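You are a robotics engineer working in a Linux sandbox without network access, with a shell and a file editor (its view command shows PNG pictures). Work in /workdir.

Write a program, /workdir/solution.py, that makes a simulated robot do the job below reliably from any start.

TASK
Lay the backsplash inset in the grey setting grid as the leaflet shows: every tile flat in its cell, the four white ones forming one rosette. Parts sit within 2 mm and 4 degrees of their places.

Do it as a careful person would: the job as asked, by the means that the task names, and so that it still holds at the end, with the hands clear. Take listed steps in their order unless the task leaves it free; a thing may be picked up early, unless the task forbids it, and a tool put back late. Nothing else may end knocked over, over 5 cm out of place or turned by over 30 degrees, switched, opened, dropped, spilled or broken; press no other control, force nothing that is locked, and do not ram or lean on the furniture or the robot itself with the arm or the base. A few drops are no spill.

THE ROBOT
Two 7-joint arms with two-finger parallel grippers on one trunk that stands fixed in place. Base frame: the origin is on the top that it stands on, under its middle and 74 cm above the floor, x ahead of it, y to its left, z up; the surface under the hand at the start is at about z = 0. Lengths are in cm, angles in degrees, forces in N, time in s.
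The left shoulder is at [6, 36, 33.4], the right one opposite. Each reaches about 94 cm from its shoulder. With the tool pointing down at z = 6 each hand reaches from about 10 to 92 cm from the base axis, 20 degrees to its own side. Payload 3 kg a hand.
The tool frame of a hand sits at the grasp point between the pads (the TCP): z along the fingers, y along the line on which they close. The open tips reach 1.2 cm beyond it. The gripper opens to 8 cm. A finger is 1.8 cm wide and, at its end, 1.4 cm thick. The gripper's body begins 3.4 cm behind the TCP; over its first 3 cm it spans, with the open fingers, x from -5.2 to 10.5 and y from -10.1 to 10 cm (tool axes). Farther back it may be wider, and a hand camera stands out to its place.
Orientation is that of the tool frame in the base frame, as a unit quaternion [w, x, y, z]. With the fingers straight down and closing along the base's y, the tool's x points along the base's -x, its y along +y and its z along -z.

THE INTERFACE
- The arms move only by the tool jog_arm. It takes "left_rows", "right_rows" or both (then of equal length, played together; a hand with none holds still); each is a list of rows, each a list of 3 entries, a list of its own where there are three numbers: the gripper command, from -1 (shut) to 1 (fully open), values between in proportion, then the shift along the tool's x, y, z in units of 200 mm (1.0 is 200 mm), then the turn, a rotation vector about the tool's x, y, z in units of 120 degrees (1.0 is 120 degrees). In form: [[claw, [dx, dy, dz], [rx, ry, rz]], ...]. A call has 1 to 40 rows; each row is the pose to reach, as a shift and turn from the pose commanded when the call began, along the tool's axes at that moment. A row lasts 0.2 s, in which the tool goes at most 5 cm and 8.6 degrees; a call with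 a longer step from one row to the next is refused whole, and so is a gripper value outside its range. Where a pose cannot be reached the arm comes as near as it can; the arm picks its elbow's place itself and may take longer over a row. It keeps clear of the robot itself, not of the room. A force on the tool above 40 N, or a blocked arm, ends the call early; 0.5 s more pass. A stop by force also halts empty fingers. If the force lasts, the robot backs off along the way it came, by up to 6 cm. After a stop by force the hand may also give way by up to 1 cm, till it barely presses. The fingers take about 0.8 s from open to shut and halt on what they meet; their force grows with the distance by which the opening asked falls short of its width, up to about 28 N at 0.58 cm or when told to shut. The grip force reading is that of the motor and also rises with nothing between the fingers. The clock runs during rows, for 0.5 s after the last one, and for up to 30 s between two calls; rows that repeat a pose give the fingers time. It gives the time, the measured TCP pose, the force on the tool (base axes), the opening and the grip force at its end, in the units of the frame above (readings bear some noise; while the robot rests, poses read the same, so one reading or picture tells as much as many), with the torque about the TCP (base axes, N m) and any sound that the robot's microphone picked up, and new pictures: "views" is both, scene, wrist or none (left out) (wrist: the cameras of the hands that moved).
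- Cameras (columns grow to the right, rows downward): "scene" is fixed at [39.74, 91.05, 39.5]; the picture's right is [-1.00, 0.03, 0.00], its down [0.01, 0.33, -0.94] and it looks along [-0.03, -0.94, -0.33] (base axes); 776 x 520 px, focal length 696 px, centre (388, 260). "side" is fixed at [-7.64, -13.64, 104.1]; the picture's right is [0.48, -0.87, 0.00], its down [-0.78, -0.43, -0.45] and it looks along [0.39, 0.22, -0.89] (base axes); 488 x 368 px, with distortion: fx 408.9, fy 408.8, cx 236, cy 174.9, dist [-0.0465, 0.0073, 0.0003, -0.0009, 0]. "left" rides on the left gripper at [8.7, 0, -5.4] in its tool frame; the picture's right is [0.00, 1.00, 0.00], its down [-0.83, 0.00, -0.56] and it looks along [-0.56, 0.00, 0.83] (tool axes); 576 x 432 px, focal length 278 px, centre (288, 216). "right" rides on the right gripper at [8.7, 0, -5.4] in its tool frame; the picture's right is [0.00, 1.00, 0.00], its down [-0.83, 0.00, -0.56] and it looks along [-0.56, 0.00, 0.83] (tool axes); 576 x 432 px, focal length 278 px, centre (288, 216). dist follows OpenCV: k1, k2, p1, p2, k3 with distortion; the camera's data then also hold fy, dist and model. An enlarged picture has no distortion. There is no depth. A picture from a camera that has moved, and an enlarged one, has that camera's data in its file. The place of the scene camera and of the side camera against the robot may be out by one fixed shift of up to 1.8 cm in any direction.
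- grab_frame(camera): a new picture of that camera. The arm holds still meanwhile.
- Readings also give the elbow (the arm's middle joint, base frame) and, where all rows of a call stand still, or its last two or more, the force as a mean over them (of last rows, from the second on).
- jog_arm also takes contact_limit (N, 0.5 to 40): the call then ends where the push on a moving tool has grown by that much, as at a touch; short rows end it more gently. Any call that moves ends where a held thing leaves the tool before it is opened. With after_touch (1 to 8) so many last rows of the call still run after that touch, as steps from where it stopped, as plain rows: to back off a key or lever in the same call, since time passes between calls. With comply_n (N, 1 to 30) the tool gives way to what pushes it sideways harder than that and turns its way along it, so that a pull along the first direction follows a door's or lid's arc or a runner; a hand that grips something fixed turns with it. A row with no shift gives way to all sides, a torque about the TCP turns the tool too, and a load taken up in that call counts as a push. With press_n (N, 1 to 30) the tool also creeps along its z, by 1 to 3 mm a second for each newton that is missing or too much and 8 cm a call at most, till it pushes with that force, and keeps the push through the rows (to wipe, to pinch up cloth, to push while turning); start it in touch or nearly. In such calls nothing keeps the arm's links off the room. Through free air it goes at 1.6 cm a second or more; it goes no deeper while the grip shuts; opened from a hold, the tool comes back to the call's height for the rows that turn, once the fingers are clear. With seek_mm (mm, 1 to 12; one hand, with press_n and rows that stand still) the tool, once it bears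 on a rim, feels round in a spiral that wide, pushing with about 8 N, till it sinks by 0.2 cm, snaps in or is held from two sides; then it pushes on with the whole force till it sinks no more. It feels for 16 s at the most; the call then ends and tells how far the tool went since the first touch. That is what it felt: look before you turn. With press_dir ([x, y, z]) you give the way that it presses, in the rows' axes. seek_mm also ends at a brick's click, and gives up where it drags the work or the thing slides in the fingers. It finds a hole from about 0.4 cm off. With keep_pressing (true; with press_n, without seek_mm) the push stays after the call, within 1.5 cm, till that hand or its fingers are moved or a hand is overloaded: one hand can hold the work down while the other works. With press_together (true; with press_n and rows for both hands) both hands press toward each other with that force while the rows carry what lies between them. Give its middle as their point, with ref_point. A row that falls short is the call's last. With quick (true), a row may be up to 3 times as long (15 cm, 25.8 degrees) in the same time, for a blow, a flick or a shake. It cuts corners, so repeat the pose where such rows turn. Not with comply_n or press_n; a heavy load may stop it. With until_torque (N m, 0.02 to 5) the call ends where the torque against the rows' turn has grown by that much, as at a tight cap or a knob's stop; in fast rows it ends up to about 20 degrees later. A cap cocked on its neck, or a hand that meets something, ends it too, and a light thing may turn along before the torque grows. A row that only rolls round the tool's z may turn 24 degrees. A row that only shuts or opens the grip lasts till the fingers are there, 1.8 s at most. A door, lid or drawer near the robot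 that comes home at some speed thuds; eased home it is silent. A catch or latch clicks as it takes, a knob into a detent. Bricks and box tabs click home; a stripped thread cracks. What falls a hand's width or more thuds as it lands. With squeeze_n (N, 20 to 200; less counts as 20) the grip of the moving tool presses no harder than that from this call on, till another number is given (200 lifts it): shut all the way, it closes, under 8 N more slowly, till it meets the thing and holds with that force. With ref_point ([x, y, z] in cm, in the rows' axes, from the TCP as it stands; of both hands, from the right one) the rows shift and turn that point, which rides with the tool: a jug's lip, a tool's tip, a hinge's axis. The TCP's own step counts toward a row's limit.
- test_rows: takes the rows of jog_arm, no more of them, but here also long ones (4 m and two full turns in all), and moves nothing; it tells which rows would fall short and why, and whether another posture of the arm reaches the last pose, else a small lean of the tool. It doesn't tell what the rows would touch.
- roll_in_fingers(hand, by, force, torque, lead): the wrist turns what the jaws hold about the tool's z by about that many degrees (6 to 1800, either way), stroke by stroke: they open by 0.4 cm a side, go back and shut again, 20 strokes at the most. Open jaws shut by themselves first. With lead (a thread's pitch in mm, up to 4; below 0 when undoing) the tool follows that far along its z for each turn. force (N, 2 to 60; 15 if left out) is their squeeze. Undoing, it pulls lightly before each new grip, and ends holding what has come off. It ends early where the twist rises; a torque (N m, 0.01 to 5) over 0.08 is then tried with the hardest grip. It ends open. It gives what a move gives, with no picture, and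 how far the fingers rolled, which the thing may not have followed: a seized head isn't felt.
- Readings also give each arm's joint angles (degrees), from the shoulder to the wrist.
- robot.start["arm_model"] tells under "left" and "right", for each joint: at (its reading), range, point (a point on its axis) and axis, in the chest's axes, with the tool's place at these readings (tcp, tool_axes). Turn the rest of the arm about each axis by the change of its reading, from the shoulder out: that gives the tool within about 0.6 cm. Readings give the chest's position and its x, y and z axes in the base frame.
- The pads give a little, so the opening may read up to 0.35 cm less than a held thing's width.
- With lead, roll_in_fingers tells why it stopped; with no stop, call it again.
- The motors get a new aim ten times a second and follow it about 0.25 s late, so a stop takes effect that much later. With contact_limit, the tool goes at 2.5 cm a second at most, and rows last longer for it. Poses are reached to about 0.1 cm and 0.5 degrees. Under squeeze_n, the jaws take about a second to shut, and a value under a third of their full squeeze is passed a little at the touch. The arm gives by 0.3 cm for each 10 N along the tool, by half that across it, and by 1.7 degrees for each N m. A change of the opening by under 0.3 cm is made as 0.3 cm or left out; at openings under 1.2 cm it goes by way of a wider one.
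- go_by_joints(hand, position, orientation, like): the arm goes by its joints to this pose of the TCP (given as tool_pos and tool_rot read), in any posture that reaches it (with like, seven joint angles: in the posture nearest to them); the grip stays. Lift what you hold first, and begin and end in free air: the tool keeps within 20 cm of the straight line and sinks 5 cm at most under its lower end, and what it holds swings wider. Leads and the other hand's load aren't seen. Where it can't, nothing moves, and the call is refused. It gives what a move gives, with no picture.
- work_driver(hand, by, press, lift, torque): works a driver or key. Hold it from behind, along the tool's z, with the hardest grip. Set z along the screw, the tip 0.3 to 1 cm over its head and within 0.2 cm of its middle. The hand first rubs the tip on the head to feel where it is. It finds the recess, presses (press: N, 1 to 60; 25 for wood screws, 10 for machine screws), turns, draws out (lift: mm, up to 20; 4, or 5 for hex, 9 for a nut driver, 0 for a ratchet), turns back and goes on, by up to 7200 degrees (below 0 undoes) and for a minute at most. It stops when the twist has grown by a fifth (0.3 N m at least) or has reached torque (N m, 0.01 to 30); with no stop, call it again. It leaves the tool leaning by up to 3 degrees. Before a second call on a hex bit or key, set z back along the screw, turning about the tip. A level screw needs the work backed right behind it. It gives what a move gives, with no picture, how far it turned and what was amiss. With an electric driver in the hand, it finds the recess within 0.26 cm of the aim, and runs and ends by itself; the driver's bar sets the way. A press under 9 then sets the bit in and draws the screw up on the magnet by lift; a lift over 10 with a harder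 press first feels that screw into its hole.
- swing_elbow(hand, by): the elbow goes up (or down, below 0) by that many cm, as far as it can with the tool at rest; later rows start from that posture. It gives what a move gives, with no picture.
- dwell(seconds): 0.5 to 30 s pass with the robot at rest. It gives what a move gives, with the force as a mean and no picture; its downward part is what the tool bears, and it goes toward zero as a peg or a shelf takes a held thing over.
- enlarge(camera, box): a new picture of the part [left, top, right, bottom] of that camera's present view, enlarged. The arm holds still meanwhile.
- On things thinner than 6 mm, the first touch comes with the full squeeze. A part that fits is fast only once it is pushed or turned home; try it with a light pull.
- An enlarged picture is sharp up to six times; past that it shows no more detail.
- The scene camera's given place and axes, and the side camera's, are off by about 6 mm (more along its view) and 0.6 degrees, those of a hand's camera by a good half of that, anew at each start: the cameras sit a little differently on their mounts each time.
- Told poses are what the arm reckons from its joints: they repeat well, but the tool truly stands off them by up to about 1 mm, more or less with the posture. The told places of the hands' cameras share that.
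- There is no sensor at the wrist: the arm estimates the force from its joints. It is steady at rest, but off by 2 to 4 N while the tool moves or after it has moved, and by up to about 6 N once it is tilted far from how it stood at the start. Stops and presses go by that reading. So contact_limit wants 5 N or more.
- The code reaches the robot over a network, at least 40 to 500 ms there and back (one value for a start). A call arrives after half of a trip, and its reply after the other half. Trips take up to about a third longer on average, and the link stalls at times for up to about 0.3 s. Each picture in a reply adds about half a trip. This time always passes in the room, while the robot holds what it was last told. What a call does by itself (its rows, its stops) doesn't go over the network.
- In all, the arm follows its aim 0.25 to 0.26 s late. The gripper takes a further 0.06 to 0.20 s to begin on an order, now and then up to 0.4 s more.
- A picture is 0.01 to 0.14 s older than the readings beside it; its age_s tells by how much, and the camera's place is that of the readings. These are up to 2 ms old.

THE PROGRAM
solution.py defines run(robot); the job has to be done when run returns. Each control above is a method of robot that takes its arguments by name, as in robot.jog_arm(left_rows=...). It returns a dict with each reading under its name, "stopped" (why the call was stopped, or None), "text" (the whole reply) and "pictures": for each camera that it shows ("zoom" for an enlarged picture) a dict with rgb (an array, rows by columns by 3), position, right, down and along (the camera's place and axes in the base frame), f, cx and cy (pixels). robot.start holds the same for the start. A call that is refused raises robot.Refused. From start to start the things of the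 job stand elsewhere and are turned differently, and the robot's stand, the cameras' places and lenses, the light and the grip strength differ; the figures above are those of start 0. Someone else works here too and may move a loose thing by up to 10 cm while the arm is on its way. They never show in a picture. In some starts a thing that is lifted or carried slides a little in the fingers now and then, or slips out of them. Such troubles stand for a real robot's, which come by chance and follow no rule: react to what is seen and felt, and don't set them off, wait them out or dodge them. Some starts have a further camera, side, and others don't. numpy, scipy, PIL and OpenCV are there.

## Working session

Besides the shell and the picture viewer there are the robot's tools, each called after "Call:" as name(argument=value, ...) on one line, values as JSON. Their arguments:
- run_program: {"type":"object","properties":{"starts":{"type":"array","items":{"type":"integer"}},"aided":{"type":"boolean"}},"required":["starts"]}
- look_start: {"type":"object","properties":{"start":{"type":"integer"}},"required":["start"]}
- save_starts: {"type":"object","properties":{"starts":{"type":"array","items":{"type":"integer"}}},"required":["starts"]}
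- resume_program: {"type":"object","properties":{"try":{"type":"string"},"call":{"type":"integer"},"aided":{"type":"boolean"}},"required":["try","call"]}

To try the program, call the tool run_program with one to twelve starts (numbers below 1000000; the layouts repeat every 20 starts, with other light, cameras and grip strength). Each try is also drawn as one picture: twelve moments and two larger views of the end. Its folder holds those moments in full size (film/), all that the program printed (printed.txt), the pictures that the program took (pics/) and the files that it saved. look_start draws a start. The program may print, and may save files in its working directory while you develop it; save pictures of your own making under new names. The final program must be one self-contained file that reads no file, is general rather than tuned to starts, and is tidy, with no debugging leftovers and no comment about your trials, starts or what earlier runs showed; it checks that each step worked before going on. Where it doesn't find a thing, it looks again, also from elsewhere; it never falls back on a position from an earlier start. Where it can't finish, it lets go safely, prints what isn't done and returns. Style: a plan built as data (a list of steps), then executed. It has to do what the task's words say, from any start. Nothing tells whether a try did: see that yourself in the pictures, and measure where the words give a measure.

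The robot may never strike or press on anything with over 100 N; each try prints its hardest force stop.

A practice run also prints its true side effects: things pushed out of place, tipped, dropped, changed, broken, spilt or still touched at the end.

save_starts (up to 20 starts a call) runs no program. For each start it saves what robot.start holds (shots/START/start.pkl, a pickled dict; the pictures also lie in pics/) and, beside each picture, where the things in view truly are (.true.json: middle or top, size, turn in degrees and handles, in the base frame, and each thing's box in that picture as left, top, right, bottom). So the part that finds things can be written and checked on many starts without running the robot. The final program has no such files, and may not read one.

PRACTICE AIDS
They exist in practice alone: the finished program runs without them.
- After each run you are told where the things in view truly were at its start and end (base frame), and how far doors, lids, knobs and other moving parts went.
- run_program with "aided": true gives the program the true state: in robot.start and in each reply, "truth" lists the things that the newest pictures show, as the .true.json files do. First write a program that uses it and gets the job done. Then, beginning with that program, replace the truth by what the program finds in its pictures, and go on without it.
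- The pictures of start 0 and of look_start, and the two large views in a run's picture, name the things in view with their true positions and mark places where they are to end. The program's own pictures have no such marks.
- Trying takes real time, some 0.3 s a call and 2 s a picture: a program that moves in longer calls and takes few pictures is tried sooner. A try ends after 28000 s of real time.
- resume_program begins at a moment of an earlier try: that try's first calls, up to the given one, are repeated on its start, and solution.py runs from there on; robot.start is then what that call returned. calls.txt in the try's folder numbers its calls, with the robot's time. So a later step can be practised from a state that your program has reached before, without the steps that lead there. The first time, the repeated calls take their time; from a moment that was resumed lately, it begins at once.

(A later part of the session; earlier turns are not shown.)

```bash
cd /workdir && ls -la . src && cat src/a_base.py
```

```text
.:
total 120
drwxr-xr-x  9 agent agent  4096 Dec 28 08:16 .
drwxr-xr-x 22 root  root   4096 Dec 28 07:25 ..
-rw-r--r--  1 agent agent   579 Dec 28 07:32 an.py
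-rw-r--r--  1 agent agent  3319 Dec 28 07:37 calib_an.py
-rw-r--r--  1 agent agent  1823 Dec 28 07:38 calib_an2.py
drwxr-xr-x  2 agent agent  4096 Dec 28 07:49 data
-rw-r--r--  1 agent agent  1678 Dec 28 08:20 dev.py
-rw-r--r--  1 agent agent  3459 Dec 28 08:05 exp1.py
-rw-r--r--  1 agent agent   647 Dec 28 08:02 exp2.py
-rw-r--r--  1 agent agent  2601 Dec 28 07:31 lib0.py
-rw-r--r--  1 agent agent   423 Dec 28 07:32 mont.py
drwxr-xr-x  2 agent agent  4096 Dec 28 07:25 pics
drwxr-xr-x 34 agent agent  4096 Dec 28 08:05 runs
drwxr-xr-x 22 agent agent  4096 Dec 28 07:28 shots
-rw-r--r--  1 agent agent 21993 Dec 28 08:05 solution.py
drwxr-xr-x  2 agent agent  4096 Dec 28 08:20 src
drwxr-xr-x  3 agent agent  4096 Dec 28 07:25 start0
-rw-r--r--  1 agent agent   459 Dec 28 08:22 t_cal.py
-rw-r--r--  1 agent agent   889 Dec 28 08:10 t_cal2.py
-rw-r--r--  1 agent agent  1636 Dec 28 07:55 t_col.py
-rw-r--r--  1 agent agent  1015 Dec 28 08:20 t_det.py
-rw-r--r--  1 agent agent  1189 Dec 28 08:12 t_hold.py
-rw-r--r--  1 agent agent  1304 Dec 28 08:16 t_leaf.py
drwxr-xr-x  2 agent agent  4096 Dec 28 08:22 tmp

src:
total 56
drwxr-xr-x 2 agent agent 4096 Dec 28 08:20 .
drwxr-xr-x 9 agent agent 4096 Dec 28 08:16 ..
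-rw-r--r-- 1 agent agent 9409 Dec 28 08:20 a_base.py
-rw-r--r-- 1 agent agent 4614 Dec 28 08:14 b_grid.py
-rw-r--r-- 1 agent agent 9010 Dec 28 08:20 c_parts.py
-rw-r--r-- 1 agent agent 1491 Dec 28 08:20 d_leaflet.py
-rw-r--r-- 1 agent agent 5071 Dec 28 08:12 e_arm.py
-rw-r--r-- 1 agent agent 4008 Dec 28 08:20 f_table.py
"""Lay the backsplash inset: rosette, blue and yellow border, red corners, green trims.

Lengths are in cm, angles in degrees.  Poses are 4 x 4 matrices in the base frame; a part's
frame lies in the middle of its underside with x along its length.
"""
import itertools
from dataclasses import dataclass
from functools import lru_cache

import cv2
import numpy as np
from scipy import ndimage
from scipy.spatial.transform import Rotation

# The kit.
SIZE = {"rosette": (4.8, 4.8, 1.0), "blue": (4.8, 2.4, 1.0), "yellow": (4.8, 2.4, 1.0),
        "red": (2.4, 2.4, 1.0), "trim": (17.2, 1.4, 1.6)}
PERIOD = {"rosette": 360, "blue": 180, "yellow": 180, "red": 90, "trim": 180}
FOOT, EDGE_RADIUS = 0.35, 0.12
RIBS = (5.15, 7.9, 9.65)
LEAFLET_WIDTH, LEAFLET_SLOPE = 42.1, 60.0
FRAME_HALF, FRAME_Z, FLOOR_Z, RIB_Z = 11.7, 1.2, 1.5, 1.95

# The robot.
SIDE = {"left": 1, "right": -1}
OTHER = {"left": "right", "right": "left"}
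BASE = {"left": np.array([6.0, 36.0]), "right": np.array([6.0, -36.0])}
SHOULDER_Z, BASE_FOOT, POST_RADIUS = 33.4, np.array([7.4, 9.7]), 5.0
BASE_KEEP_OFF, POST_KEEP_OFF = 10.8, 8.0
TABLE_EDGE = 41.9
NEXT_JOB = ((0, -37.6, 3.8), (0, -43.5, 7.5), (48, -43.5, 30))
TIP = 1.22
CAMERA_AT = np.array([8.7, 0.0, -5.35])
CAMERA_AXES = np.array([[0.0, -0.827, -0.5622], [1.0, 0.0, 0.0], [0.0, -0.5622, 0.827]])


# ---------------------------------------------------------------- geometry

def pose(position=(0, 0, 0), rotation=None):
    result = np.eye(4)
    result[:3, 3] = position
    if rotation is not None:
        result[:3, :3] = rotation
    return result


def turn(axis, angle):
    return Rotation.from_euler(axis, angle, degrees=True).as_matrix()


def flat_pose(x, y, z, yaw):
    return pose((x, y, z), turn("z", yaw))


def nudge(vector):
    """The pose of a shift and a rotation vector."""
    return pose(vector[:3], Rotation.from_rotvec(vector[3:6], degrees=True).as_matrix())


def shifted(frame, shift):
    return pose(frame[:3, 3] + shift, frame[:3, :3])


def raised(frame, z):
    return shifted(frame, (0, 0, z - frame[2, 3]))


def inverse(frame):
    return np.linalg.inv(frame)


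def apply(frame, points):
    return np.asarray(points, float) @ frame[:3, :3].T + frame[:3, 3]


def wrap(angle, period=360):
    return (angle + period / 2) % period - period / 2


def heading(vector):
    return np.degrees(np.arctan2(vector[1], vector[0]))


def direction(angle):
    return np.array([np.cos(np.radians(angle)), np.sin(np.radians(angle)), 0.0])


def yaw_of(frame):
    return heading(frame[:2, 0])


def tilt_of(frame):
    return np.degrees(np.arccos(np.clip(frame[2, 2], -1, 1)))


def apart(a, b):
    """Level distance between two poses."""
    return np.linalg.norm(a[:2, 3] - b[:2, 3])


def angle_between(a, b):
    return np.degrees(Rotation.from_matrix(a[:3, :3].T @ b[:3, :3]).magnitude())


def tool_axes(yaw=0.0, tilt=0.0):
    """Fingers down; at yaw 0 the camera is on the robot's side, and tilt raises it."""
    return turn("z", yaw) @ turn("y", tilt) @ np.diag([-1.0, 1.0, -1.0])


def tool_yaw(frame):
    return wrap(heading(frame[:2, 1]) - 90)


def box_points(low, high, step=None):
    """The corners of a box, or a lattice through it."""
    counts = [2 if step is None else int(np.ceil((b - a) / step)) + 1 for a, b in zip(low, high)]
    axes = [np.linspace(a, b, n) for a, b, n in zip(low, high, counts)]
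    return np.stack(np.meshgrid(*axes, indexing="ij"), -1).reshape(-1, 3)


def part_points(kind, step=None):
    length, width, height = SIZE[kind]
    return box_points((-length / 2, -width / 2, 0), (length / 2, width / 2, height), step)


def finger_boxes(opening):
    """Pads and shanks of both fingers in the tool frame."""
    half = opening / 2
    boxes = []
    for side in (1, -1):
        boxes.append(((-0.92, side * half, -0.65), (0.92, side * (half + 1.45), TIP)))
        boxes.append(((-1.1, side * (half + 0.7), -3.4), (1.1, side * (half + 2.7), -0.6)))
    return [(np.minimum(a, b), np.maximum(a, b)) for a, b in boxes]


# ---------------------------------------------------------------- pictures

class View:
    """A picture of a hand's camera, with the camera's pose corrected by its mount."""

    def __init__(self, picture, tcp, opening, mount):
        self.rgb = picture["rgb"].astype(np.float32)
        self.f = picture["f"]
        self.centre = np.array([picture["cx"], picture["cy"]])
        axes = Rotation.from_matrix(np.stack([picture["right"], picture["down"], picture["along"]], 1))
        self.tool = pose(tcp, (axes * Rotation.from_matrix(CAMERA_AXES).inv()).as_matrix())
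        self.told = pose(apply(self.tool, CAMERA_AT), axes.as_matrix())
        self.opening = opening
        self.remount(mount)

    def remount(self, mount):
        self.frame = self.told @ nudge(mount)
        self.eye = self.frame[:3, 3]
        self.clear = np.zeros(self.rgb.shape[:2], np.uint8)
        self.clear[3:-3, 3:-3] = 1
        for low, high in finger_boxes(self.opening) + [((-2.3, -10, -6), (2.3, 10, -3.4))]:
            self.cover(apply(self.tool, box_points(np.subtract(low, 0.08), np.add(high, 0.08))))

    def cover(self, points):
        """Mark what lies behind the hull of these points as hidden."""
        depth = (points - self.eye) @ self.frame[:3, 2]
        if depth.min() > 0.2:
            hull = cv2.convexHull(np.round(self.project(points)).astype(np.int32))
            cv2.fillConvexPoly(self.clear, hull, 0)

    def project(self, points, frame=None):
        frame = self.frame if frame is None else frame
        local = (np.asarray(points) - frame[:3, 3]) @ frame[:3, :3]
        return self.centre + self.f * local[..., :2] / np.maximum(local[..., 2:], 0.05)

    def sample(self, pixels, image=None):
        image = self.rgb if image is None else image
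        grid = np.clip(pixels - 0.5, -9, 9999).astype(np.float32)
        grid = grid.reshape(len(grid), -1, 2)
        values = cv2.remap(image, grid[..., 0], grid[..., 1], cv2.INTER_LINEAR)
        return values.reshape(pixels.shape[:-1] + image.shape[2:])

    def shows(self, pixels):
        return self.sample(pixels, self.clear.astype(np.float32)) > 0.99

    def scale(self, point):
        """Pixels a cm at this point."""
        return self.f / np.linalg.norm(point - self.eye)


class Chart:
    """A level patch of the table as a raster: rows run along x and columns along y."""

    def __init__(self, centre, half, step):
        self.step = step
        self.origin = np.asarray(centre[:2], float) - half
        count = np.round(2 * np.broadcast_to(half, 2) / step).astype(int) + 1
        cells = np.stack(np.meshgrid(*map(np.arange, count), indexing="ij"), -1)
        self.xy = self.origin + cells * step

    def render(self, view, z):
        pixels = view.project(np.dstack([self.xy, np.full(self.xy.shape[:2], z)]))
        return view.sample(pixels), view.shows(pixels)

    def stamp(self, length, width, yaw, reach):
        """A turned rectangle with soft edges, in a raster that spans reach each way."""
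        span = np.arange(-round(reach / self.step), round(reach / self.step) + 1) * self.step
        local = np.stack(np.meshgrid(span, span, indexing="ij"), -1) @ turn("z", yaw)[:2, :2]
        inside = np.min(np.array([length, width]) / 2 - np.abs(local), -1)
        return np.clip(inside / self.step + 0.5, 0, 1).astype(np.float32)


def peak(response, at):
    """Place (between the samples) and height of the peak at this sample of each row."""
    at = np.clip(at, 1, response.shape[1] - 2)
    rows = np.arange(len(at))
    before, top, after = response[rows, at - 1], response[rows, at], response[rows, at + 1]
    offset = 0.5 * (before - after) / np.minimum(before - 2 * top + after, -1e-9)
    return at + np.clip(offset, -0.5, 0.5), np.where(top >= np.maximum(before, after), top, 0)


def robust_fit(misses, x, expected, spread, scale, rounds=5):
    """Least squares in which misses beyond scale count little and x keeps near what is expected."""
    x, hold = np.array(x, float), 1 / np.square(spread)
    for _ in range(rounds):
        miss = misses(x)
        slope = np.stack([misses(x + step) - miss for step in np.eye(len(x)) * 1e-3], 1) / 1e-3
        weighted = slope.T / (1 + (miss / scale) ** 2) / (4 * scale) ** 2
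        x -= np.linalg.solve(weighted @ slope + np.diag(hold), weighted @ miss + hold * (x - expected))
    return x


def along_lines(lines, step, least=1):
    """Points along line segments, with their directions."""
    points, ways = [], []
    for start, end in lines:
        way = np.subtract(end, start)
        count = max(int(np.linalg.norm(way) / step), least)
        points.append(start + np.outer((np.arange(count) + 0.5) / count, way))
        ways.append(np.tile(way / np.linalg.norm(way), (count, 1)))
    return np.concatenate(points), np.concatenate(ways)


def cross_profiles(view, points, ways, offsets):
    """The picture's colours across model lines, at these offsets in pixels."""
    pixels = view.project(points)
    tangent = view.project(points + 0.02 * ways) - pixels
    tangent /= np.linalg.norm(tangent, axis=1, keepdims=True) + 1e-9
    normal = np.stack([-tangent[:, 1], tangent[:, 0]], 1)
    across = pixels[:, None] + normal[:, None] * offsets[None, :, None]
    colours = view.sample(across[:, :, None] + tangent[:, None, None] * np.arange(-2, 3)[:, None])
    return pixels, normal, colours.mean(2)
```

```bash
cd /workdir && cat src/b_grid.py src/c_parts.py src/d_leaflet.py
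```

```text
# ---------------------------------------------------------------- the grid

def rib_lines():
    inner, border, outer = RIBS
    quarter = [((inner, -border, 0), (inner, border, 0)), ((border, -border, 0), (border, outer, 0)),
               ((outer, -outer, 0), (outer, outer, 0)), ((0, 0, 0), (border, 0, 0))]
    return [np.array(line) @ turn("z", 90 * k).T + (0, 0, RIB_Z) for k in range(4) for line in quarter]


RIB_POINTS, RIB_WAYS = along_lines(rib_lines(), 0.4)


def spot_grid(view):
    """The rough pose of the grey square in its wooden frame, or None."""
    chart = Chart((35, 0), (30, 40), 0.25)
    colour, shown = chart.render(view, FLOOR_Z)
    warmth = (colour[..., 0] - colour[..., 2]) / (colour[..., 0] + colour[..., 2] + 10)
    warmth = np.where(shown, warmth, np.median(warmth[shown])).astype(np.float32)
    best = (0.6, None)
    for yaw in np.arange(-45, 45, 1.5):
        whole = chart.stamp(2 * FRAME_HALF, 2 * FRAME_HALF, yaw, 17)
        grey = chart.stamp(2 * RIBS[2], 2 * RIBS[2], yaw, 17)
        pattern = whole * grey.sum() / whole.sum() - grey
        mean, square, match = (cv2.filter2D(image, -1, kernel) for image, kernel in
                               ((warmth, whole), (warmth ** 2, whole), (warmth, pattern)))
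        spread = np.maximum(square - mean ** 2 / whole.sum(), 1.0)
        score = match / np.sqrt(spread * (pattern ** 2).sum())
        at = np.unravel_index(score.argmax(), score.shape)
        if score[at] > best[0]:
            best = (score[at], flat_pose(*chart.xy[at], 0, yaw))
    return best[1]


def rib_ridges(view, grid, reach):
    """How much each rib point looks like a bright line at offsets up to reach (cm)."""
    points, ways = apply(grid, RIB_POINTS), RIB_WAYS @ grid[:3, :3].T
    across = np.cross(ways, (0, 0, 1))
    span = reach * view.scale(grid[:3, 3]) * 1.5 + 4
    offsets = np.arange(-span, span, 0.25)
    pixels, normal, colours = cross_profiles(view, points, ways, offsets)
    gain = ((view.project(points + 0.01 * across) - pixels) * normal).sum(1) / 0.01
    ridge = -ndimage.gaussian_filter1d(colours.mean(2), 3.5, axis=1, order=2) * 3.5 ** 2
    ridge /= ndimage.uniform_filter1d(colours.mean(2), 25, axis=1) + 20
    limit = np.minimum(np.maximum(reach * np.abs(gain), 1.5), span - 3)
    shown = np.all([view.shows(pixels + k * normal * (limit[:, None] + 2)) for k in (-1, 0, 1)], 0)
    ridge[(np.abs(offsets) > limit[:, None]) | ~shown[:, None]] = 0
    return pixels, normal, gain, offsets, np.maximum(ridge, 0), shown


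def slide_onto_ribs(view, grid, reach=1.3):
    """The grid shifted to where its ribs best cover the picture's bright lines."""
    _, _, gain, offsets, ridge, _ = rib_ridges(view, grid, reach)
    across = np.cross(RIB_WAYS, (0, 0, 1))
    shifts = np.arange(-reach, reach, 0.03)
    found = [0.0, 0.0, 0.0]
    for axis in (0, 1):
        votes = sum(np.interp(shifts * across[i, axis] * gain[i], offsets, np.minimum(ridge[i], 0.08))
                    for i in np.flatnonzero(np.abs(across[:, axis]) > 0.5))
        found[axis] = shifts[ndimage.gaussian_filter1d(votes, 4).argmax()]
    return grid @ pose(found)


def rib_marks(view, grid, reach):
    """Rib points that are found in the picture: their numbers, pixels and normals."""
    pixels, normal, _, offsets, ridge, shown = rib_ridges(view, grid, reach)
    at, height = peak(ridge, ridge.argmax(1))
    found = np.flatnonzero(height > 0.03)
    offset = np.interp(at, np.arange(len(offsets)), offsets)
    return found, (pixels + normal * offset[:, None])[found], normal[found], shown.sum()


def calibrate(views, grid, mount):
    """Fit the camera's mount and the grid's pose to pictures of the empty grid.

    Also returns the share of the ribs in view that the fit explains.
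    """
    def misses(x):
        points = apply(flat_pose(x[6], x[7], 0, x[8]), RIB_POINTS)
        return np.concatenate([((view.project(points[found], view.told @ nudge(x)) - pixels) * normal).sum(1)
                               for view, (found, pixels, normal, _) in zip(views, marks)])

    x = np.r_[mount, grid[:2, 3], yaw_of(grid)]
    for reach, scale in ((0.55, 1.5), (0.3, 0.8), (0.15, 0.5), (0.1, 0.4)):
        marks = [rib_marks(view, slide_onto_ribs(view, grid) if reach > 0.5 else grid, reach) for view in views]
        x = robust_fit(misses, x, np.r_[np.zeros(6), x[6:]], (0.25, 0.25, 0.6, 0.4, 0.4, 0.4, 2, 2, 3), scale)
        grid = flat_pose(x[6], x[7], 0, x[8])
        for view in views:
            view.remount(x[:6])
    return grid, x[:6], np.sum(np.abs(misses(x)) < 0.8) / max(sum(mark[3] for mark in marks), 1)

# ---------------------------------------------------------------- the parts

@dataclass(eq=False)
class Part:
    kind: str
    frame: np.ndarray
    laid: bool = False


def arc(radius, start=0, end=90, count=13):
    return np.array([radius * direction(angle)[:2] for angle in np.linspace(start, end, count)])


def rosette_print():
    """Outlines of the blue ring and petals on a white tile; the rosette's heart is at -x, -y."""
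    petal = np.array([(1.06, 0), (2.29, 0.48), (3.42, 0), (2.29, -0.48)])
    blue = [np.vstack([arc(4.19), arc(3.62)[::-1]])] + [petal @ turn("z", a)[:2, :2].T for a in (15, 45, 75)]
    return [shape - 2.24 for shape in blue]


def sections(kind):
    """The glazed body seen along x and along y: corners (across, z), each with its edge's half length."""
    length, width, height = SIZE[kind]
    if kind == "trim":
        profile = np.vstack([arc(0.7, 0, 180) + (0, 0.9), [(-0.7, 0.05), (0.7, 0.05)]])
        ends = [(side * (length / 2 - inset), z, half) for side in (1, -1)
                for inset, z, half in ((0, 0.05, 0.5), (0, 0.9, 0.0), (0.0, height, 0.1))]
        return np.c_[profile, np.full(len(profile), length / 2 - 0.3)], np.array(ends)
    corner = arc(EDGE_RADIUS, count=5)
    return [np.array([(side * (across / 2 - EDGE_RADIUS + a), z, along / 2 - 0.25) for side in (1, -1)
                      for a, z in [(a, height - EDGE_RADIUS + b) for a, b in corner] + [(EDGE_RADIUS, FOOT)]])
            for across, along in ((width, length), (length, width))]


def outline(kind, eye):
    """The lines that bound the part's glaze, as seen from this point of its own frame."""
    lines = []
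    for along, section in enumerate(sections(kind)):
        rays = section[:, :2] - (eye[1 - along], eye[2])
        angles = wrap(np.degrees(np.arctan2(rays[:, 1], rays[:, 0])) - heading(rays.mean(0)))
        for across, z, half in section[[angles.argmin(), angles.argmax()]]:
            if half > 0 and (kind != "rosette" or z > 0.6):
                lines.append([np.insert([across, z], along, end) for end in (-half, half)])
    if kind == "rosette":
        for shape in rosette_print():
            corners = np.c_[shape, np.ones(len(shape))]
            lines += [(0.85 * a + 0.15 * b, 0.15 * a + 0.85 * b) for a, b in zip(corners, np.roll(corners, -1, 0))]
    return lines


@dataclass
class Marks:
    points: np.ndarray
    lengthwise: np.ndarray
    pixels: np.ndarray
    normals: np.ndarray
    found: np.ndarray


def edge_marks(view, kind, frame, reach, lowest=0.0):
    """Points of the part's outline that are in view, with the edge that the picture has near each."""
    points, ways = along_lines(outline(kind, apply(inverse(frame), view.eye)), 0.2, 8 if kind == "trim" else 1)
    lengthwise = np.abs(ways[:, 0]) > 0.7
    placed, ways = apply(frame, points), ways @ frame[:3, :3].T
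    inward = np.cross(apply(frame, (0, 0, 0.7)) - placed, ways)
    ways *= np.sign((inward * (placed - view.eye)).sum(1, keepdims=True))
    scale = view.f / np.linalg.norm(placed - view.eye, axis=1, keepdims=True)
    limit = np.maximum(reach * scale, 1.6)
    offsets = np.arange(-limit.max() - 4, limit.max() + 6, 0.25)
    pixels, normal, colours = cross_profiles(view, placed, ways, offsets)
    slope = ndimage.gaussian_filter1d(colours, 3, axis=1, order=1) * 7.5 / (colours.mean(1, keepdims=True) + 12)
    edge = np.linalg.norm(slope - 0.7 * slope.mean(2, keepdims=True), axis=2)
    merit = edge * (edge == ndimage.maximum_filter1d(edge, 5, axis=1))
    if kind != "rosette":
        span = int(np.clip(0.15 * np.median(scale), 2, 10) * 4)
        further = np.roll(ndimage.maximum_filter1d(merit, span, axis=1), -span // 2 - 1, 1)
        gleam = (points[:, 2:] > 0.6) & (further > np.maximum(0.35 * merit, 0.08))
        glaze = np.roll(ndimage.uniform_filter1d(glaze_likeness(kind, colours), 8, axis=1), -12, 1)
        merit = merit * np.where(gleam, 0.3, 1) * (1 - 0.8 * glaze)
    at, height = peak(edge, (merit * np.exp(-(offsets / limit) ** 4)).argmax(1))
    offset = np.interp(at, np.arange(len(offsets)), offsets)[:, None]
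    shown = np.all([view.shows(pixels + k * normal * np.minimum(limit + 1, 3)) for k in (-1, 0, 1)], 0)
    shown &= points[:, 2] >= lowest
    return Marks(*(column[shown] for column in (points, lengthwise, pixels + normal * offset, normal, height > 0.05)))


def fit_part(kind, frame, views, spread, reaches=(0.45, 0.25, 0.12), lowest=0.0):
    """The part's pose that fits the pictures best, and the share of its outline that they bear out.

    The spread tells how far each shift and turn may be off.  Edges under the lowest height are left out.
    """
    def misses(x):
        moved = frame @ nudge(x)
        return np.concatenate([((view.project(apply(moved, mark.points)) - mark.pixels) * mark.normals).sum(1) / scale
                               for view, mark, scale in zip(views, marks, scales)])

    views = [view for view in views if view.shows(view.project(apply(frame, part_points(kind, 1.5)))).any()]
    if not views:
        return frame, 0.0
    scales = [view.scale(frame[:3, 3]) for view in views]
    x = np.zeros(6)
    for reach in reaches:
        marks = [edge_marks(view, kind, frame @ nudge(x), reach, lowest) for view in views]
        x = robust_fit(lambda x: misses(x)[np.concatenate([mark.found for mark in marks])], x, 0, spread, reach / 4)
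    slack = np.concatenate([np.full(len(mark.found), max(1 / scale, 0.06)) for mark, scale in zip(marks, scales)])
    good = np.concatenate([mark.found for mark in marks]) & (np.abs(misses(x)) < slack)
    lengthwise = np.concatenate([mark.lengthwise for mark in marks])
    shares = [good[group].mean() for group in (lengthwise, ~lengthwise) if group.sum() > 5]
    return frame @ nudge(x), min(shares, default=0.0)


def glaze_likeness(kind, colour):
    """How much each colour looks like this kind's glaze, from 0 to 1; for a rosette, like its print."""
    def ramp(value, none, full):
        return np.clip((value - none) / (full - none), 0, 1)

    red, green, blue = np.moveaxis(np.log(colour + 8), -1, 0)
    coolness = blue - red
    greenness = green - red - 0.465 * coolness
    if kind == "rosette":
        return ndimage.gaussian_filter(red, 6) - red
    if kind == "blue":
        return ramp(coolness, -0.15, 0.15) * ramp(greenness, 0.03, -0.03)
    if kind == "yellow":
        return ramp(greenness, 0.08, 0.2) * ramp(coolness, -0.3, -0.5) * ramp(green - red, 0.08, 0.02)
    if kind == "red":
        return ramp(greenness, -0.06, -0.16) * ramp(coolness, -0.1, -0.3)
    return ramp(greenness, 0.03, 0.1) * ramp(coolness, -0.5, -0.35) * ramp(green, np.log(170), np.log(120))


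def print_stamp(chart, yaw):
    reach = round(3.2 / chart.step)
    fine = np.zeros((8 * (2 * reach + 1),) * 2, np.uint8)
    for shape in rosette_print():
        corners = (shape @ turn("z", yaw)[:2, :2].T / chart.step + reach + 0.5) * 8 - 0.5
        cv2.fillPoly(fine, [np.round(corners[:, ::-1]).astype(np.int32)], 255)
    return cv2.resize(fine, None, fx=1 / 8, fy=1 / 8, interpolation=cv2.INTER_AREA).astype(np.float32) / 255


def match(kind, chart, likeness, yaw):
    """How well a part that is turned by yaw would explain the likeness at each place."""
    def total(image, kernel):
        return cv2.filter2D(image, -1, kernel, borderType=cv2.BORDER_CONSTANT)

    length, width, _ = SIZE[kind]
    if kind == "rosette":
        face, ink = chart.stamp(4.5, 4.5, yaw, 3.2), print_stamp(chart, yaw)
        pattern = ink - face * ink.sum() / face.sum()
        spread = total(likeness ** 2, face) - total(likeness, face) ** 2 / face.sum()
        return total(likeness, pattern) / np.sqrt(np.maximum(spread, 0.005 * face.sum()) * (pattern ** 2).sum())
    reach = np.hypot(length, width) / 2 + 0.8
    face = chart.stamp(length, width, yaw, reach)
    rim = chart.stamp(length + 1.2, width + 1.2, yaw, reach) - face
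    return total(likeness, face / face.sum() - 0.5 * rim / rim.sum())


def spot_parts(kind, views, centre, half, z=0.0):
    """Rough poses of parts of this kind that lie on the level z, the likeliest first."""
    chart = Chart(centre, half, 0.18)
    likeness, count = 0, 0
    for view in views:
        colour, shown = chart.render(view, z + (1.1 if kind == "trim" else 1.0))
        likeness, count = likeness + glaze_likeness(kind, colour) * shown, count + shown
    likeness = (likeness / np.maximum(count, 1)).astype(np.float32)
    yaws = np.arange(0, PERIOD[kind], 2.5 if kind == "trim" else 7.5)
    scores = np.stack([match(kind, chart, likeness, yaw) for yaw in yaws])
    best, frames = scores.max(0), []
    while best.max() > (0.45 if kind == "rosette" else 0.3):
        at = np.unravel_index(best.argmax(), best.shape)
        frames.append(flat_pose(*chart.xy[at], z, yaws[scores[:, at[0], at[1]].argmax()]))
        local = np.abs((chart.xy - chart.xy[at]) @ frames[-1][:2, :2])
        best[np.all(local < np.array(SIZE[kind][:2]) * (0.8, 0.75), -1)] = 0
    return frames[:10]

# ---------------------------------------------------------------- the leaflet's stand

def paperness(colour):
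    red, green, blue = np.moveaxis(np.log(colour + 8), -1, 0)
    return green + 1.5 * (green - red)


def spot_leaflet(views):
    """The pose of the middle of the leaflet's lower edge, x pointing away from the robot; or None."""
    chart = Chart((56, 0), np.array((16, 50)), 0.2)
    renders = [chart.render(view, 0) for view in views]
    count = sum(shown.astype(int) for _, shown in renders)
    paper = sum(paperness(colour) * shown for colour, shown in renders) / np.maximum(count, 1)
    paper = np.where(count > 0, paper, np.median(paper[count > 0])).astype(np.float32)
    span = np.arange(-130, 131) * chart.step
    best = (0.15, None)
    for yaw in np.arange(-20, 20.1, 0.5):
        ahead, aside = np.moveaxis(np.stack(np.meshgrid(span[70:-70], span, indexing="ij"), -1) @ turn("z", yaw)[:2, :2], -1, 0)
        beyond = np.abs(aside) - LEAFLET_WIDTH / 2
        inside = (beyond < 0) & (ahead > 0) & (ahead < 1)
        outside = ((beyond < 0) & (ahead < 0) & (ahead > -1)) | ((beyond > 0) & (beyond < 3) & (ahead > 0) & (ahead < 1))
        score = cv2.filter2D(paper, -1, inside / inside.sum() - outside / outside.sum())
        score[chart.xy[..., 0] < 46.5] = 0
        at = np.unravel_index(score.argmax(), score.shape)
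        if score[at] > best[0]:
            best = (score[at], flat_pose(*chart.xy[at], 0, yaw) @ pose((-0.5, 0, 0)))
    return best[1]
```

```bash
cd /workdir && cat src/e_arm.py src/f_table.py; cat dev.py; cat exp1.py; cat t_det.py
```

```text
# ---------------------------------------------------------------- one arm

class Trouble(Exception):
    """A step that did not work as planned."""


def wrist_twist(hand, tool):
    """How far this pose turns the wrist from the middle of its range."""
    middle = heading(tool[:2, 3] - BASE[hand]) - 45 * SIDE[hand]
    return wrap(tool_yaw(tool) - middle)


def between(hand, start, end, step):
    """Poses on the straight way from start to end, turning the way round that the wrist allows."""
    swing = wrap(heading(end[:2, 3] - BASE[hand]) - heading(start[:2, 3] - BASE[hand]))
    spin = wrist_twist(hand, end) - wrist_twist(hand, start) + swing
    if abs(wrap(spin)) < 20:
        spin = wrap(spin)
    lean = Rotation.from_matrix(start[:3, :3].T @ turn("z", -spin) @ end[:3, :3]).as_rotvec()
    shift = end[:3, 3] - start[:3, 3]
    angle = abs(spin) + np.degrees(np.linalg.norm(lean))
    count = int(np.ceil(max(np.linalg.norm(shift) / step - 1e-6, angle / min(2.5 * step + 1, 8), 1)))
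    return [pose(start[:3, 3] + shift * k, turn("z", spin * k) @ start[:3, :3] @ Rotation.from_rotvec(lean * k).as_matrix())
            for k in np.arange(1, count + 1) / count]


class Arm:
    """One arm with its gripper and camera."""

    def __init__(self, robot, hand):
        self.robot, self.hand = robot, hand
        self.reading = robot.start
        self.aim = self.tool
        self.grip = 8.0
        self.mount = np.zeros(6)

    def read(self, name):
        return self.reading[f"{self.hand}_{name}"]

    @property
    def tool(self):
        return pose(self.read("tool_pos"), Rotation.from_quat(np.roll(self.read("tool_rot"), -1)).as_matrix())

    def path(self, goals, step=4.0):
        goals = [self.aim] + list(goals)
        return [p for start, end in zip(goals, goals[1:]) for p in between(self.hand, start, end, step)]

    def rows(self, poses):
        moves = [inverse(self.aim) @ p for p in poses]
        return {f"{self.hand}_rows": [[self.grip / 4 - 1, (move[:3, 3] / 20).tolist(),
                                       (Rotation.from_matrix(move[:3, :3]).as_rotvec(degrees=True) / 120).tolist()]
                                      for move in moves]}

    def reaches(self, goals):
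        """Whether the arm can follow the straight ways through these poses."""
        poses = self.path(goals)
        keep = np.unique(np.round(np.linspace(len(poses) - 1, 0, 40)).astype(int))
        try:
            return "fall short" not in self.robot.test_rows(**self.rows([poses[i] for i in keep]))["text"]
        except self.robot.Refused:
            return False

    def play(self, poses, **options):
        """Send the poses as rows.  Returns why the arm stopped early, if it did."""
        for first in range(0, len(poses), 40):
            chunk = poses[first:first + 40]
            self.reading = self.robot.jog_arm(**self.rows(chunk), **options)
            if self.reading["stopped"]:
                self.aim = pose(self.tool[:3, 3], min([self.aim] + chunk, key=lambda p: np.linalg.norm(
                    p[:3, 3] - self.tool[:3, 3]) + 0.1 * angle_between(p, self.tool))[:3, :3])
                return self.reading["stopped"]
            self.aim = chunk[-1]
        return None

    def move(self, *goals, step=4.0):
        """Go through free air, and make sure that the tool has arrived."""
        for _ in range(2):
            stopped = self.play(self.path(goals, step))
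            if stopped:
                raise Trouble(f"the {self.hand} arm stopped: {stopped}")
            if np.linalg.norm(self.tool[:3, 3] - self.aim[:3, 3]) < 0.22 and angle_between(self.tool, self.aim) < 0.8:
                return
            self.aim, goals = self.tool, goals[-1:]
        raise Trouble(f"the {self.hand} arm fell short of its aim")

    def settle(self, goal, step=0.5):
        """Go on to the goal, making up for what the arm missed its last aim by."""
        miss = self.tool[:3, 3] - self.aim[:3, 3]
        twist = wrap(tool_yaw(self.tool) - tool_yaw(self.aim))
        self.move(pose(goal[:3, 3] - miss, turn("z", -twist) @ goal[:3, :3]), step=step)

    def feel(self, goal, limit=6, step=0.15):
        """Creep toward the goal.  Returns whether the tool met something on the way."""
        return bool(self.play(self.path([goal], step), contact_limit=limit))

    def set_grip(self, opening):
        self.grip = opening
        self.play([self.aim] * 3)

    def look(self):
        self.play([self.aim], views="wrist")
        return View(self.reading["pictures"][self.hand], self.tool[:3, 3], self.read("opening"), self.mount)

    def zoom(self, view, point, times):
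        """A closer look at a point of the view that was just taken."""
        half = view.centre / times
        middle = np.clip(view.project(point), half, 2 * view.centre - half)
        box = np.round(np.r_[middle - half, middle + half]).astype(int).tolist()
        picture = self.robot.enlarge(camera=self.hand, box=box)["pictures"]["zoom"]
        return View(picture, self.tool[:3, 3], self.read("opening"), self.mount)

# ---------------------------------------------------------------- what stands on the table

@lru_cache(maxsize=None)
def finger_points(opening):
    return np.concatenate([box_points(low, high, 0.5) for low, high in finger_boxes(opening)])


BODY_POINTS = np.concatenate([box_points(low, high, 1.7) for low, high in (
    ((-2.2, -10.1, -6), (2.2, 10.1, -3.4)), ((-3.1, -10, -10.4), (3.1, 10, -6)),
    ((-5.3, -1.7, -8.5), (-2.7, 1.7, -5)), ((7.5, -2.2, -7), (9.4, 2.2, -3.4)),
    ((9.4, -2.2, -8), (10.6, 2.2, -4.9)), ((-4.5, -4.5, -22), (4.5, 4.5, -18)))])


def box_gap(points, frame, low, high):
    local = (points - frame[:3, 3]) @ frame[:3, :3]
    return np.linalg.norm(np.maximum(np.maximum(low - local, local - high), 0), axis=1).min(initial=99)


def part_gap(points, part):
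    length, width, height = SIZE[part.kind]
    return box_gap(points, part.frame, np.array([-length / 2, -width / 2, 0]), np.array([length / 2, width / 2, height]))


def within_reach(hand, tool):
    """Whether the wrist would be neither too near its shoulder nor too far from it, nor twisted too much."""
    flange = tool[:3, 3] - 21 * tool[:3, 2] - np.r_[BASE[hand], SHOULDER_Z]
    outward = flange - tool[:3, 2] * (flange @ tool[:3, 2])
    span = np.linalg.norm(flange - 8.8 * outward / np.linalg.norm(outward))
    return 22.5 < span < 70.5 and abs(wrist_twist(hand, tool)) < 155


class Table:
    """The grid, the leaflet and the parts as last seen, and how much room they leave."""

    def __init__(self):
        self.grid = self.leaflet = None
        self.parts = []

    def loose(self, kind=None):
        return [part for part in self.parts if not part.laid and kind in (None, part.kind)]

    def scenery_gap(self, points):
        """Room to the leaflet and to the next job's things, less a margin."""
        x, y, z = points.T
        ahead, aside, _ = apply(inverse(self.leaflet), points).T
        slope = np.radians(LEAFLET_SLOPE)
        leaflet = np.max([z * np.cos(slope) - ahead * np.sin(slope), np.abs(aside) - LEAFLET_WIDTH / 2, z - 28], 0)
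        next_job = [np.max([y - right, near - x, z - top], 0).min() for near, right, top in NEXT_JOB]
        return min(leaflet.min() - 0.4, *next_job)

    def low_gap(self, points, ignore=()):
        """Room to the grid and to the parts."""
        points = points[points[:, 2] < 6]
        if not len(points):
            return 3.0
        gaps = [box_gap(points, self.grid, np.array([-half, -half, 0]), np.array([half, half, top]))
                for half, top in ((FRAME_HALF, FRAME_Z), (RIBS[2] + 0.2, RIB_Z))]
        middle = points[:, :2].mean(0)
        spread = np.linalg.norm(points[:, :2] - middle, axis=1).max() + 3
        gaps += [part_gap(points, part) for part in self.parts if part not in ignore
                 and np.linalg.norm(part.frame[:2, 3] - middle) < spread + SIZE[part.kind][0]]
        return min(*gaps, 3.0)

    def gap(self, points, ignore=()):
        """Room round a part at these points."""
        feet = [(np.linalg.norm((points[:, :2] - base) / BASE_FOOT, axis=1).min() - 1) * BASE_FOOT[0]
                for base in BASE.values()]
        post = np.linalg.norm(points[:, :2], axis=1).min() - POST_RADIUS
        return min(*feet, post, self.scenery_gap(points), self.low_gap(points, ignore))

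    def hand_gap(self, tool, opening, ignore=()):
        """Room round the hand, which has to keep further off the robot's own feet."""
        body, fingers = apply(tool, BODY_POINTS), apply(tool, finger_points(round(opening, 1)))
        points = np.concatenate([body, fingers])
        feet = [np.linalg.norm(points[:, :2] - base, axis=1).min() - BASE_KEEP_OFF for base in BASE.values()]
        room = min(*feet, np.linalg.norm(points[:, :2], axis=1).min() - POST_KEEP_OFF, self.scenery_gap(points))
        if room < 0 or points[:, 2].min() < 0.1:
            return min(room, points[:, 2].min() - 0.1)
        return min(room + 0.2, self.low_gap(fingers, ignore), self.low_gap(body, ignore) - 0.3)
import glob,pickle,json,time,sys,os
exec(''.join(open(f).read() for f in sorted(glob.glob('/workdir/src/*.py'))))
np.set_printoptions(precision=3,suppress=True,linewidth=170)
def ld(f): return pickle.load(open(f,'rb'))
def truth(i): return json.load(open(f'/workdir/shots/{i}/pics/000_scene.true.json'))['things']
KIND={'ros':'rosette','blu':'blue','yel':'yellow','red':'red','gre':'trim'}
def montage(L,cols,name='/workdir/tmp/m.png'):
    L=[np.clip(x,0,255).astype(np.uint8) for x in L]
    while len(L)%cols: L.append(L[0]*0)
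    cv2.imwrite(name,np.vstack([np.hstack(L[i:i+cols]) for i in range(0,len(L),cols)])[:,:,::-1])
def V(f,m=None,op=None):
    p=ld(f)
    if 'tcp' not in p:
        R=np.stack([p['right'],p['down'],p['along']],1)@CAMERA_AXES.T; p['tcp']=np.array(p['position'])-R@CAMERA_AT
    return View(p,p['tcp'],p.get('opening',8) if op is None else op,p['mount'] if m is None else m)
def draw(v,kind,frame,k=2,marks=True,crop=None):
    img=cv2.resize(v.rgb,None,fx=k,fy=k,interpolation=cv2.INTER_CUBIC).clip(0,255).astype(np.uint8)
    for a,b in outline(kind,apply(inverse(frame),v.eye)):
        p=(v.project(apply(frame,[a,b]))*k-0.5)*16
        cv2.line(img,tuple(p[0].astype(int)),tuple(p[1].astype(int)),(0,255,0),1,cv2.LINE_AA,4)
    if marks:
        mk=edge_marks(v,kind,frame,0.12)
        for p in mk.pixels[mk.found]: cv2.circle(img,tuple(((p*k-0.5)*16).astype(int)),20,(255,0,255),-1,cv2.LINE_AA,4)
    if crop:
        c=(v.project(apply(frame,(0,0,0.7)))*k).astype(int); img=cv2.copyMakeBorder(img,*[crop]*4,cv2.BORDER_CONSTANT)
        c=np.clip(c,0,np.array(v.rgb.shape[1::-1])*k); img=img[c[1]:c[1]+2*crop,c[0]:c[0]+2*crop]
    return img

import pickle
def sv(name,v,**kw):
    pic=dict(rgb=v.rgb,f=v.f,cx=v.centre[0],cy=v.centre[1],position=v.told[:3,3],right=v.told[:3,0],down=v.told[:3,1],along=v.told[:3,2],opening=v.opening,**kw)
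    pickle.dump(pic,open(name+'.pkl','wb')); cv2.imwrite(name+'.png',v.rgb[:,:,::-1])
def eye_at(C,yaw,tilt):
    R=tool_axes(yaw,tilt); return pose(np.array(C)-R@CAMERA_AT,R)
def zoombox(v,P,k):
    u,w=v.project(np.array(P,float)); a,b=288/k,216/k
    u=np.clip(u,a,576-a); w=np.clip(w,b,432-b)
    return [int(u-a),int(w-b),int(u+a),int(w+b)]
def run(robot):
    np.set_printoptions(precision=3,suppress=True,linewidth=170)
    T=robot.start['truth']
    A={h:Arm(robot,h) for h in SIDE}
    for a in A.values(): a.move(shifted(a.aim,(-2,0,6)))
    for h,kinds in (('right',('ros','red')),('left',('blu','yel','gre'))):
        a=A[h]; sg=-SIDE[h]
        A[OTHER[h]].move(pose((44,45*sg,48),tool_axes()))
        a.move(eye_at((32,3,34),0,28)); vs=[a.look()]
        if h=='right':
            g=spot_grid(vs[0]); g,a.mount,q=calibrate(vs,g,a.mount)
            for yaw,d,z,tilt in ((0,-6,20,20),(0,-10,13,0),(90,-10,13,0),(90,-5,21,22),(180,-7,19,0)):
                a.move(eye_at(g[:3,3]+turn('z',yaw*sg)@(d,0,z),yaw*sg,tilt)); vs.append(a.look())
            g,a.mount,q=calibrate(vs,g,a.mount)
        else:
            g=spot_grid(vs[0]); g,a.mount,q=calibrate(vs,g,a.mount)
            for yaw,d,z,tilt in ((0,-6,20,20),(0,-10,13,0),(90,-10,13,0),(90,-5,21,22),(180,-7,19,0)):
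                a.move(eye_at(g[:3,3]+turn('z',yaw*sg)@(d,0,z),yaw*sg,tilt)); vs.append(a.look())
            g,a.mount,q=calibrate(vs,g,a.mount)
        print(h,g[:2,3],yaw_of(g),a.mount,q)
        for k in kinds:
            c=[t for t in T if t['name'][:3]==k and t['centre'][0]<(44 if k=='gre' else 34) and (t['centre'][1]*sg>0)]
            t=max(c,key=lambda t:min(np.linalg.norm(np.array(t['centre'][:2])-BASE[OTHER[h]]),28)+0.1*t['centre'][0])
            print(t)
            P=np.array(t['centre']); y=t['yaw']
            if k=='gre': y=wrap(y,180)%180-180
            elif k in('ros','red'): y=wrap(y,90)
            else: y=wrap(y,180)
            a.move(raised(a.aim,16))
            a.move(eye_at(P+(0,0,22),30*sg,30 if k!='gre' else 15)); v=a.look(); sv(k+'_nadir',v,mount=a.mount,t=t)
            sv(k+'_nadirz',a.look(zoombox(v,P,4 if k!='gre' else 1.7)),mount=a.mount,t=t)
            w={'ros':4.8,'gre':1.4}.get(k,2.4)
            zg=TIP+(0.6 if k=='gre' else 0.5)
            G=pose((P[0],P[1],zg),tool_axes(y))
            a.grip=w+1.6
            a.move(raised(G,16),raised(G,7)); sv(k+'_pre',a.look(),mount=a.mount,t=t)
            a.move(raised(G,3.5),step=2); a.settle(G); sv(k+'_open',a.look(),mount=a.mount,t=t)
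            a.set_grip(0); print('grip',a.read('opening'),a.read('gripper_force'),a.tool[:3,3]-G[:3,3],a.read('ft_force'))
            v=a.look(); sv(k+'_shut',v,mount=a.mount,t=t); sv(k+'_shutz',a.look(zoombox(v,P,2)),mount=a.mount,t=t)
            a.move(raised(G,6),step=2); sv(k+'_lift',a.look(),mount=a.mount,t=t)
            print('lift',a.read('opening'),a.read('gripper_force'))
            a.move(pose((g[0,3]-2.5,g[1,3],5.5),tool_axes(0))); sv(k+'_over',a.look(),mount=a.mount,t=t)
            a.move(raised(G,6)); a.move(shifted(G,(0,0,0.3)),step=1); a.set_grip(w+0.8); sv(k+'_rel',a.look(),mount=a.mount,t=t)
            print('rel',a.read('opening'))
        a.move(raised(a.aim,20)); a.move(pose((33,3,30),tool_axes()))
exec(open('dev.py').read())
cal=ld('tmp/cal.pkl')
ids=[int(a) for a in sys.argv[1:]] or range(20)
out={}
for i in ids:
    vs=[V(f'data/{i}/{h}_{n}.pkl',cal[i,h][1]) for h in SIDE for n in ('top','side','base','trim')]
    T=truth(i); line=f'{i}: '; errs=[]; parts=[]
    leaf=spot_leaflet([V(f'data/{i}/right_leaf.pkl',cal[i,'right'][1]),vs[0],vs[4]])
    for k in SIZE:
        fr=spot_parts(k,vs,(31,1),np.array((28,42)))
        res=[fit_part(k,f,vs,(0.5,0.5,0.01,0.01,0.01,8)) for f in fr[:5]]
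        line+=f'{k[:3]} '+' '.join('%.2f'%q+('' if q>0.7 and n<4 else '(%.0f,%.0f)'%tuple(f[:2,3])) for n,(f,q) in enumerate(res))+' | '
        parts+=[(k,f) for f,q in res[:4]]
        for t in T:
            if KIND[t['name'][:3]]!=k: continue
            d=[np.linalg.norm(f[:2,3]-t['centre'][:2]) for f,q in res[:4]]
            if not d or min(d)>0.3: line+=f"MISS {t['centre']} {min(d+[99]):.2f} "; continue
    print(line); out[i]=(cal[i,'right'][0],leaf,parts)
pickle.dump(out,open('tmp/layouts.pkl','wb'))
```

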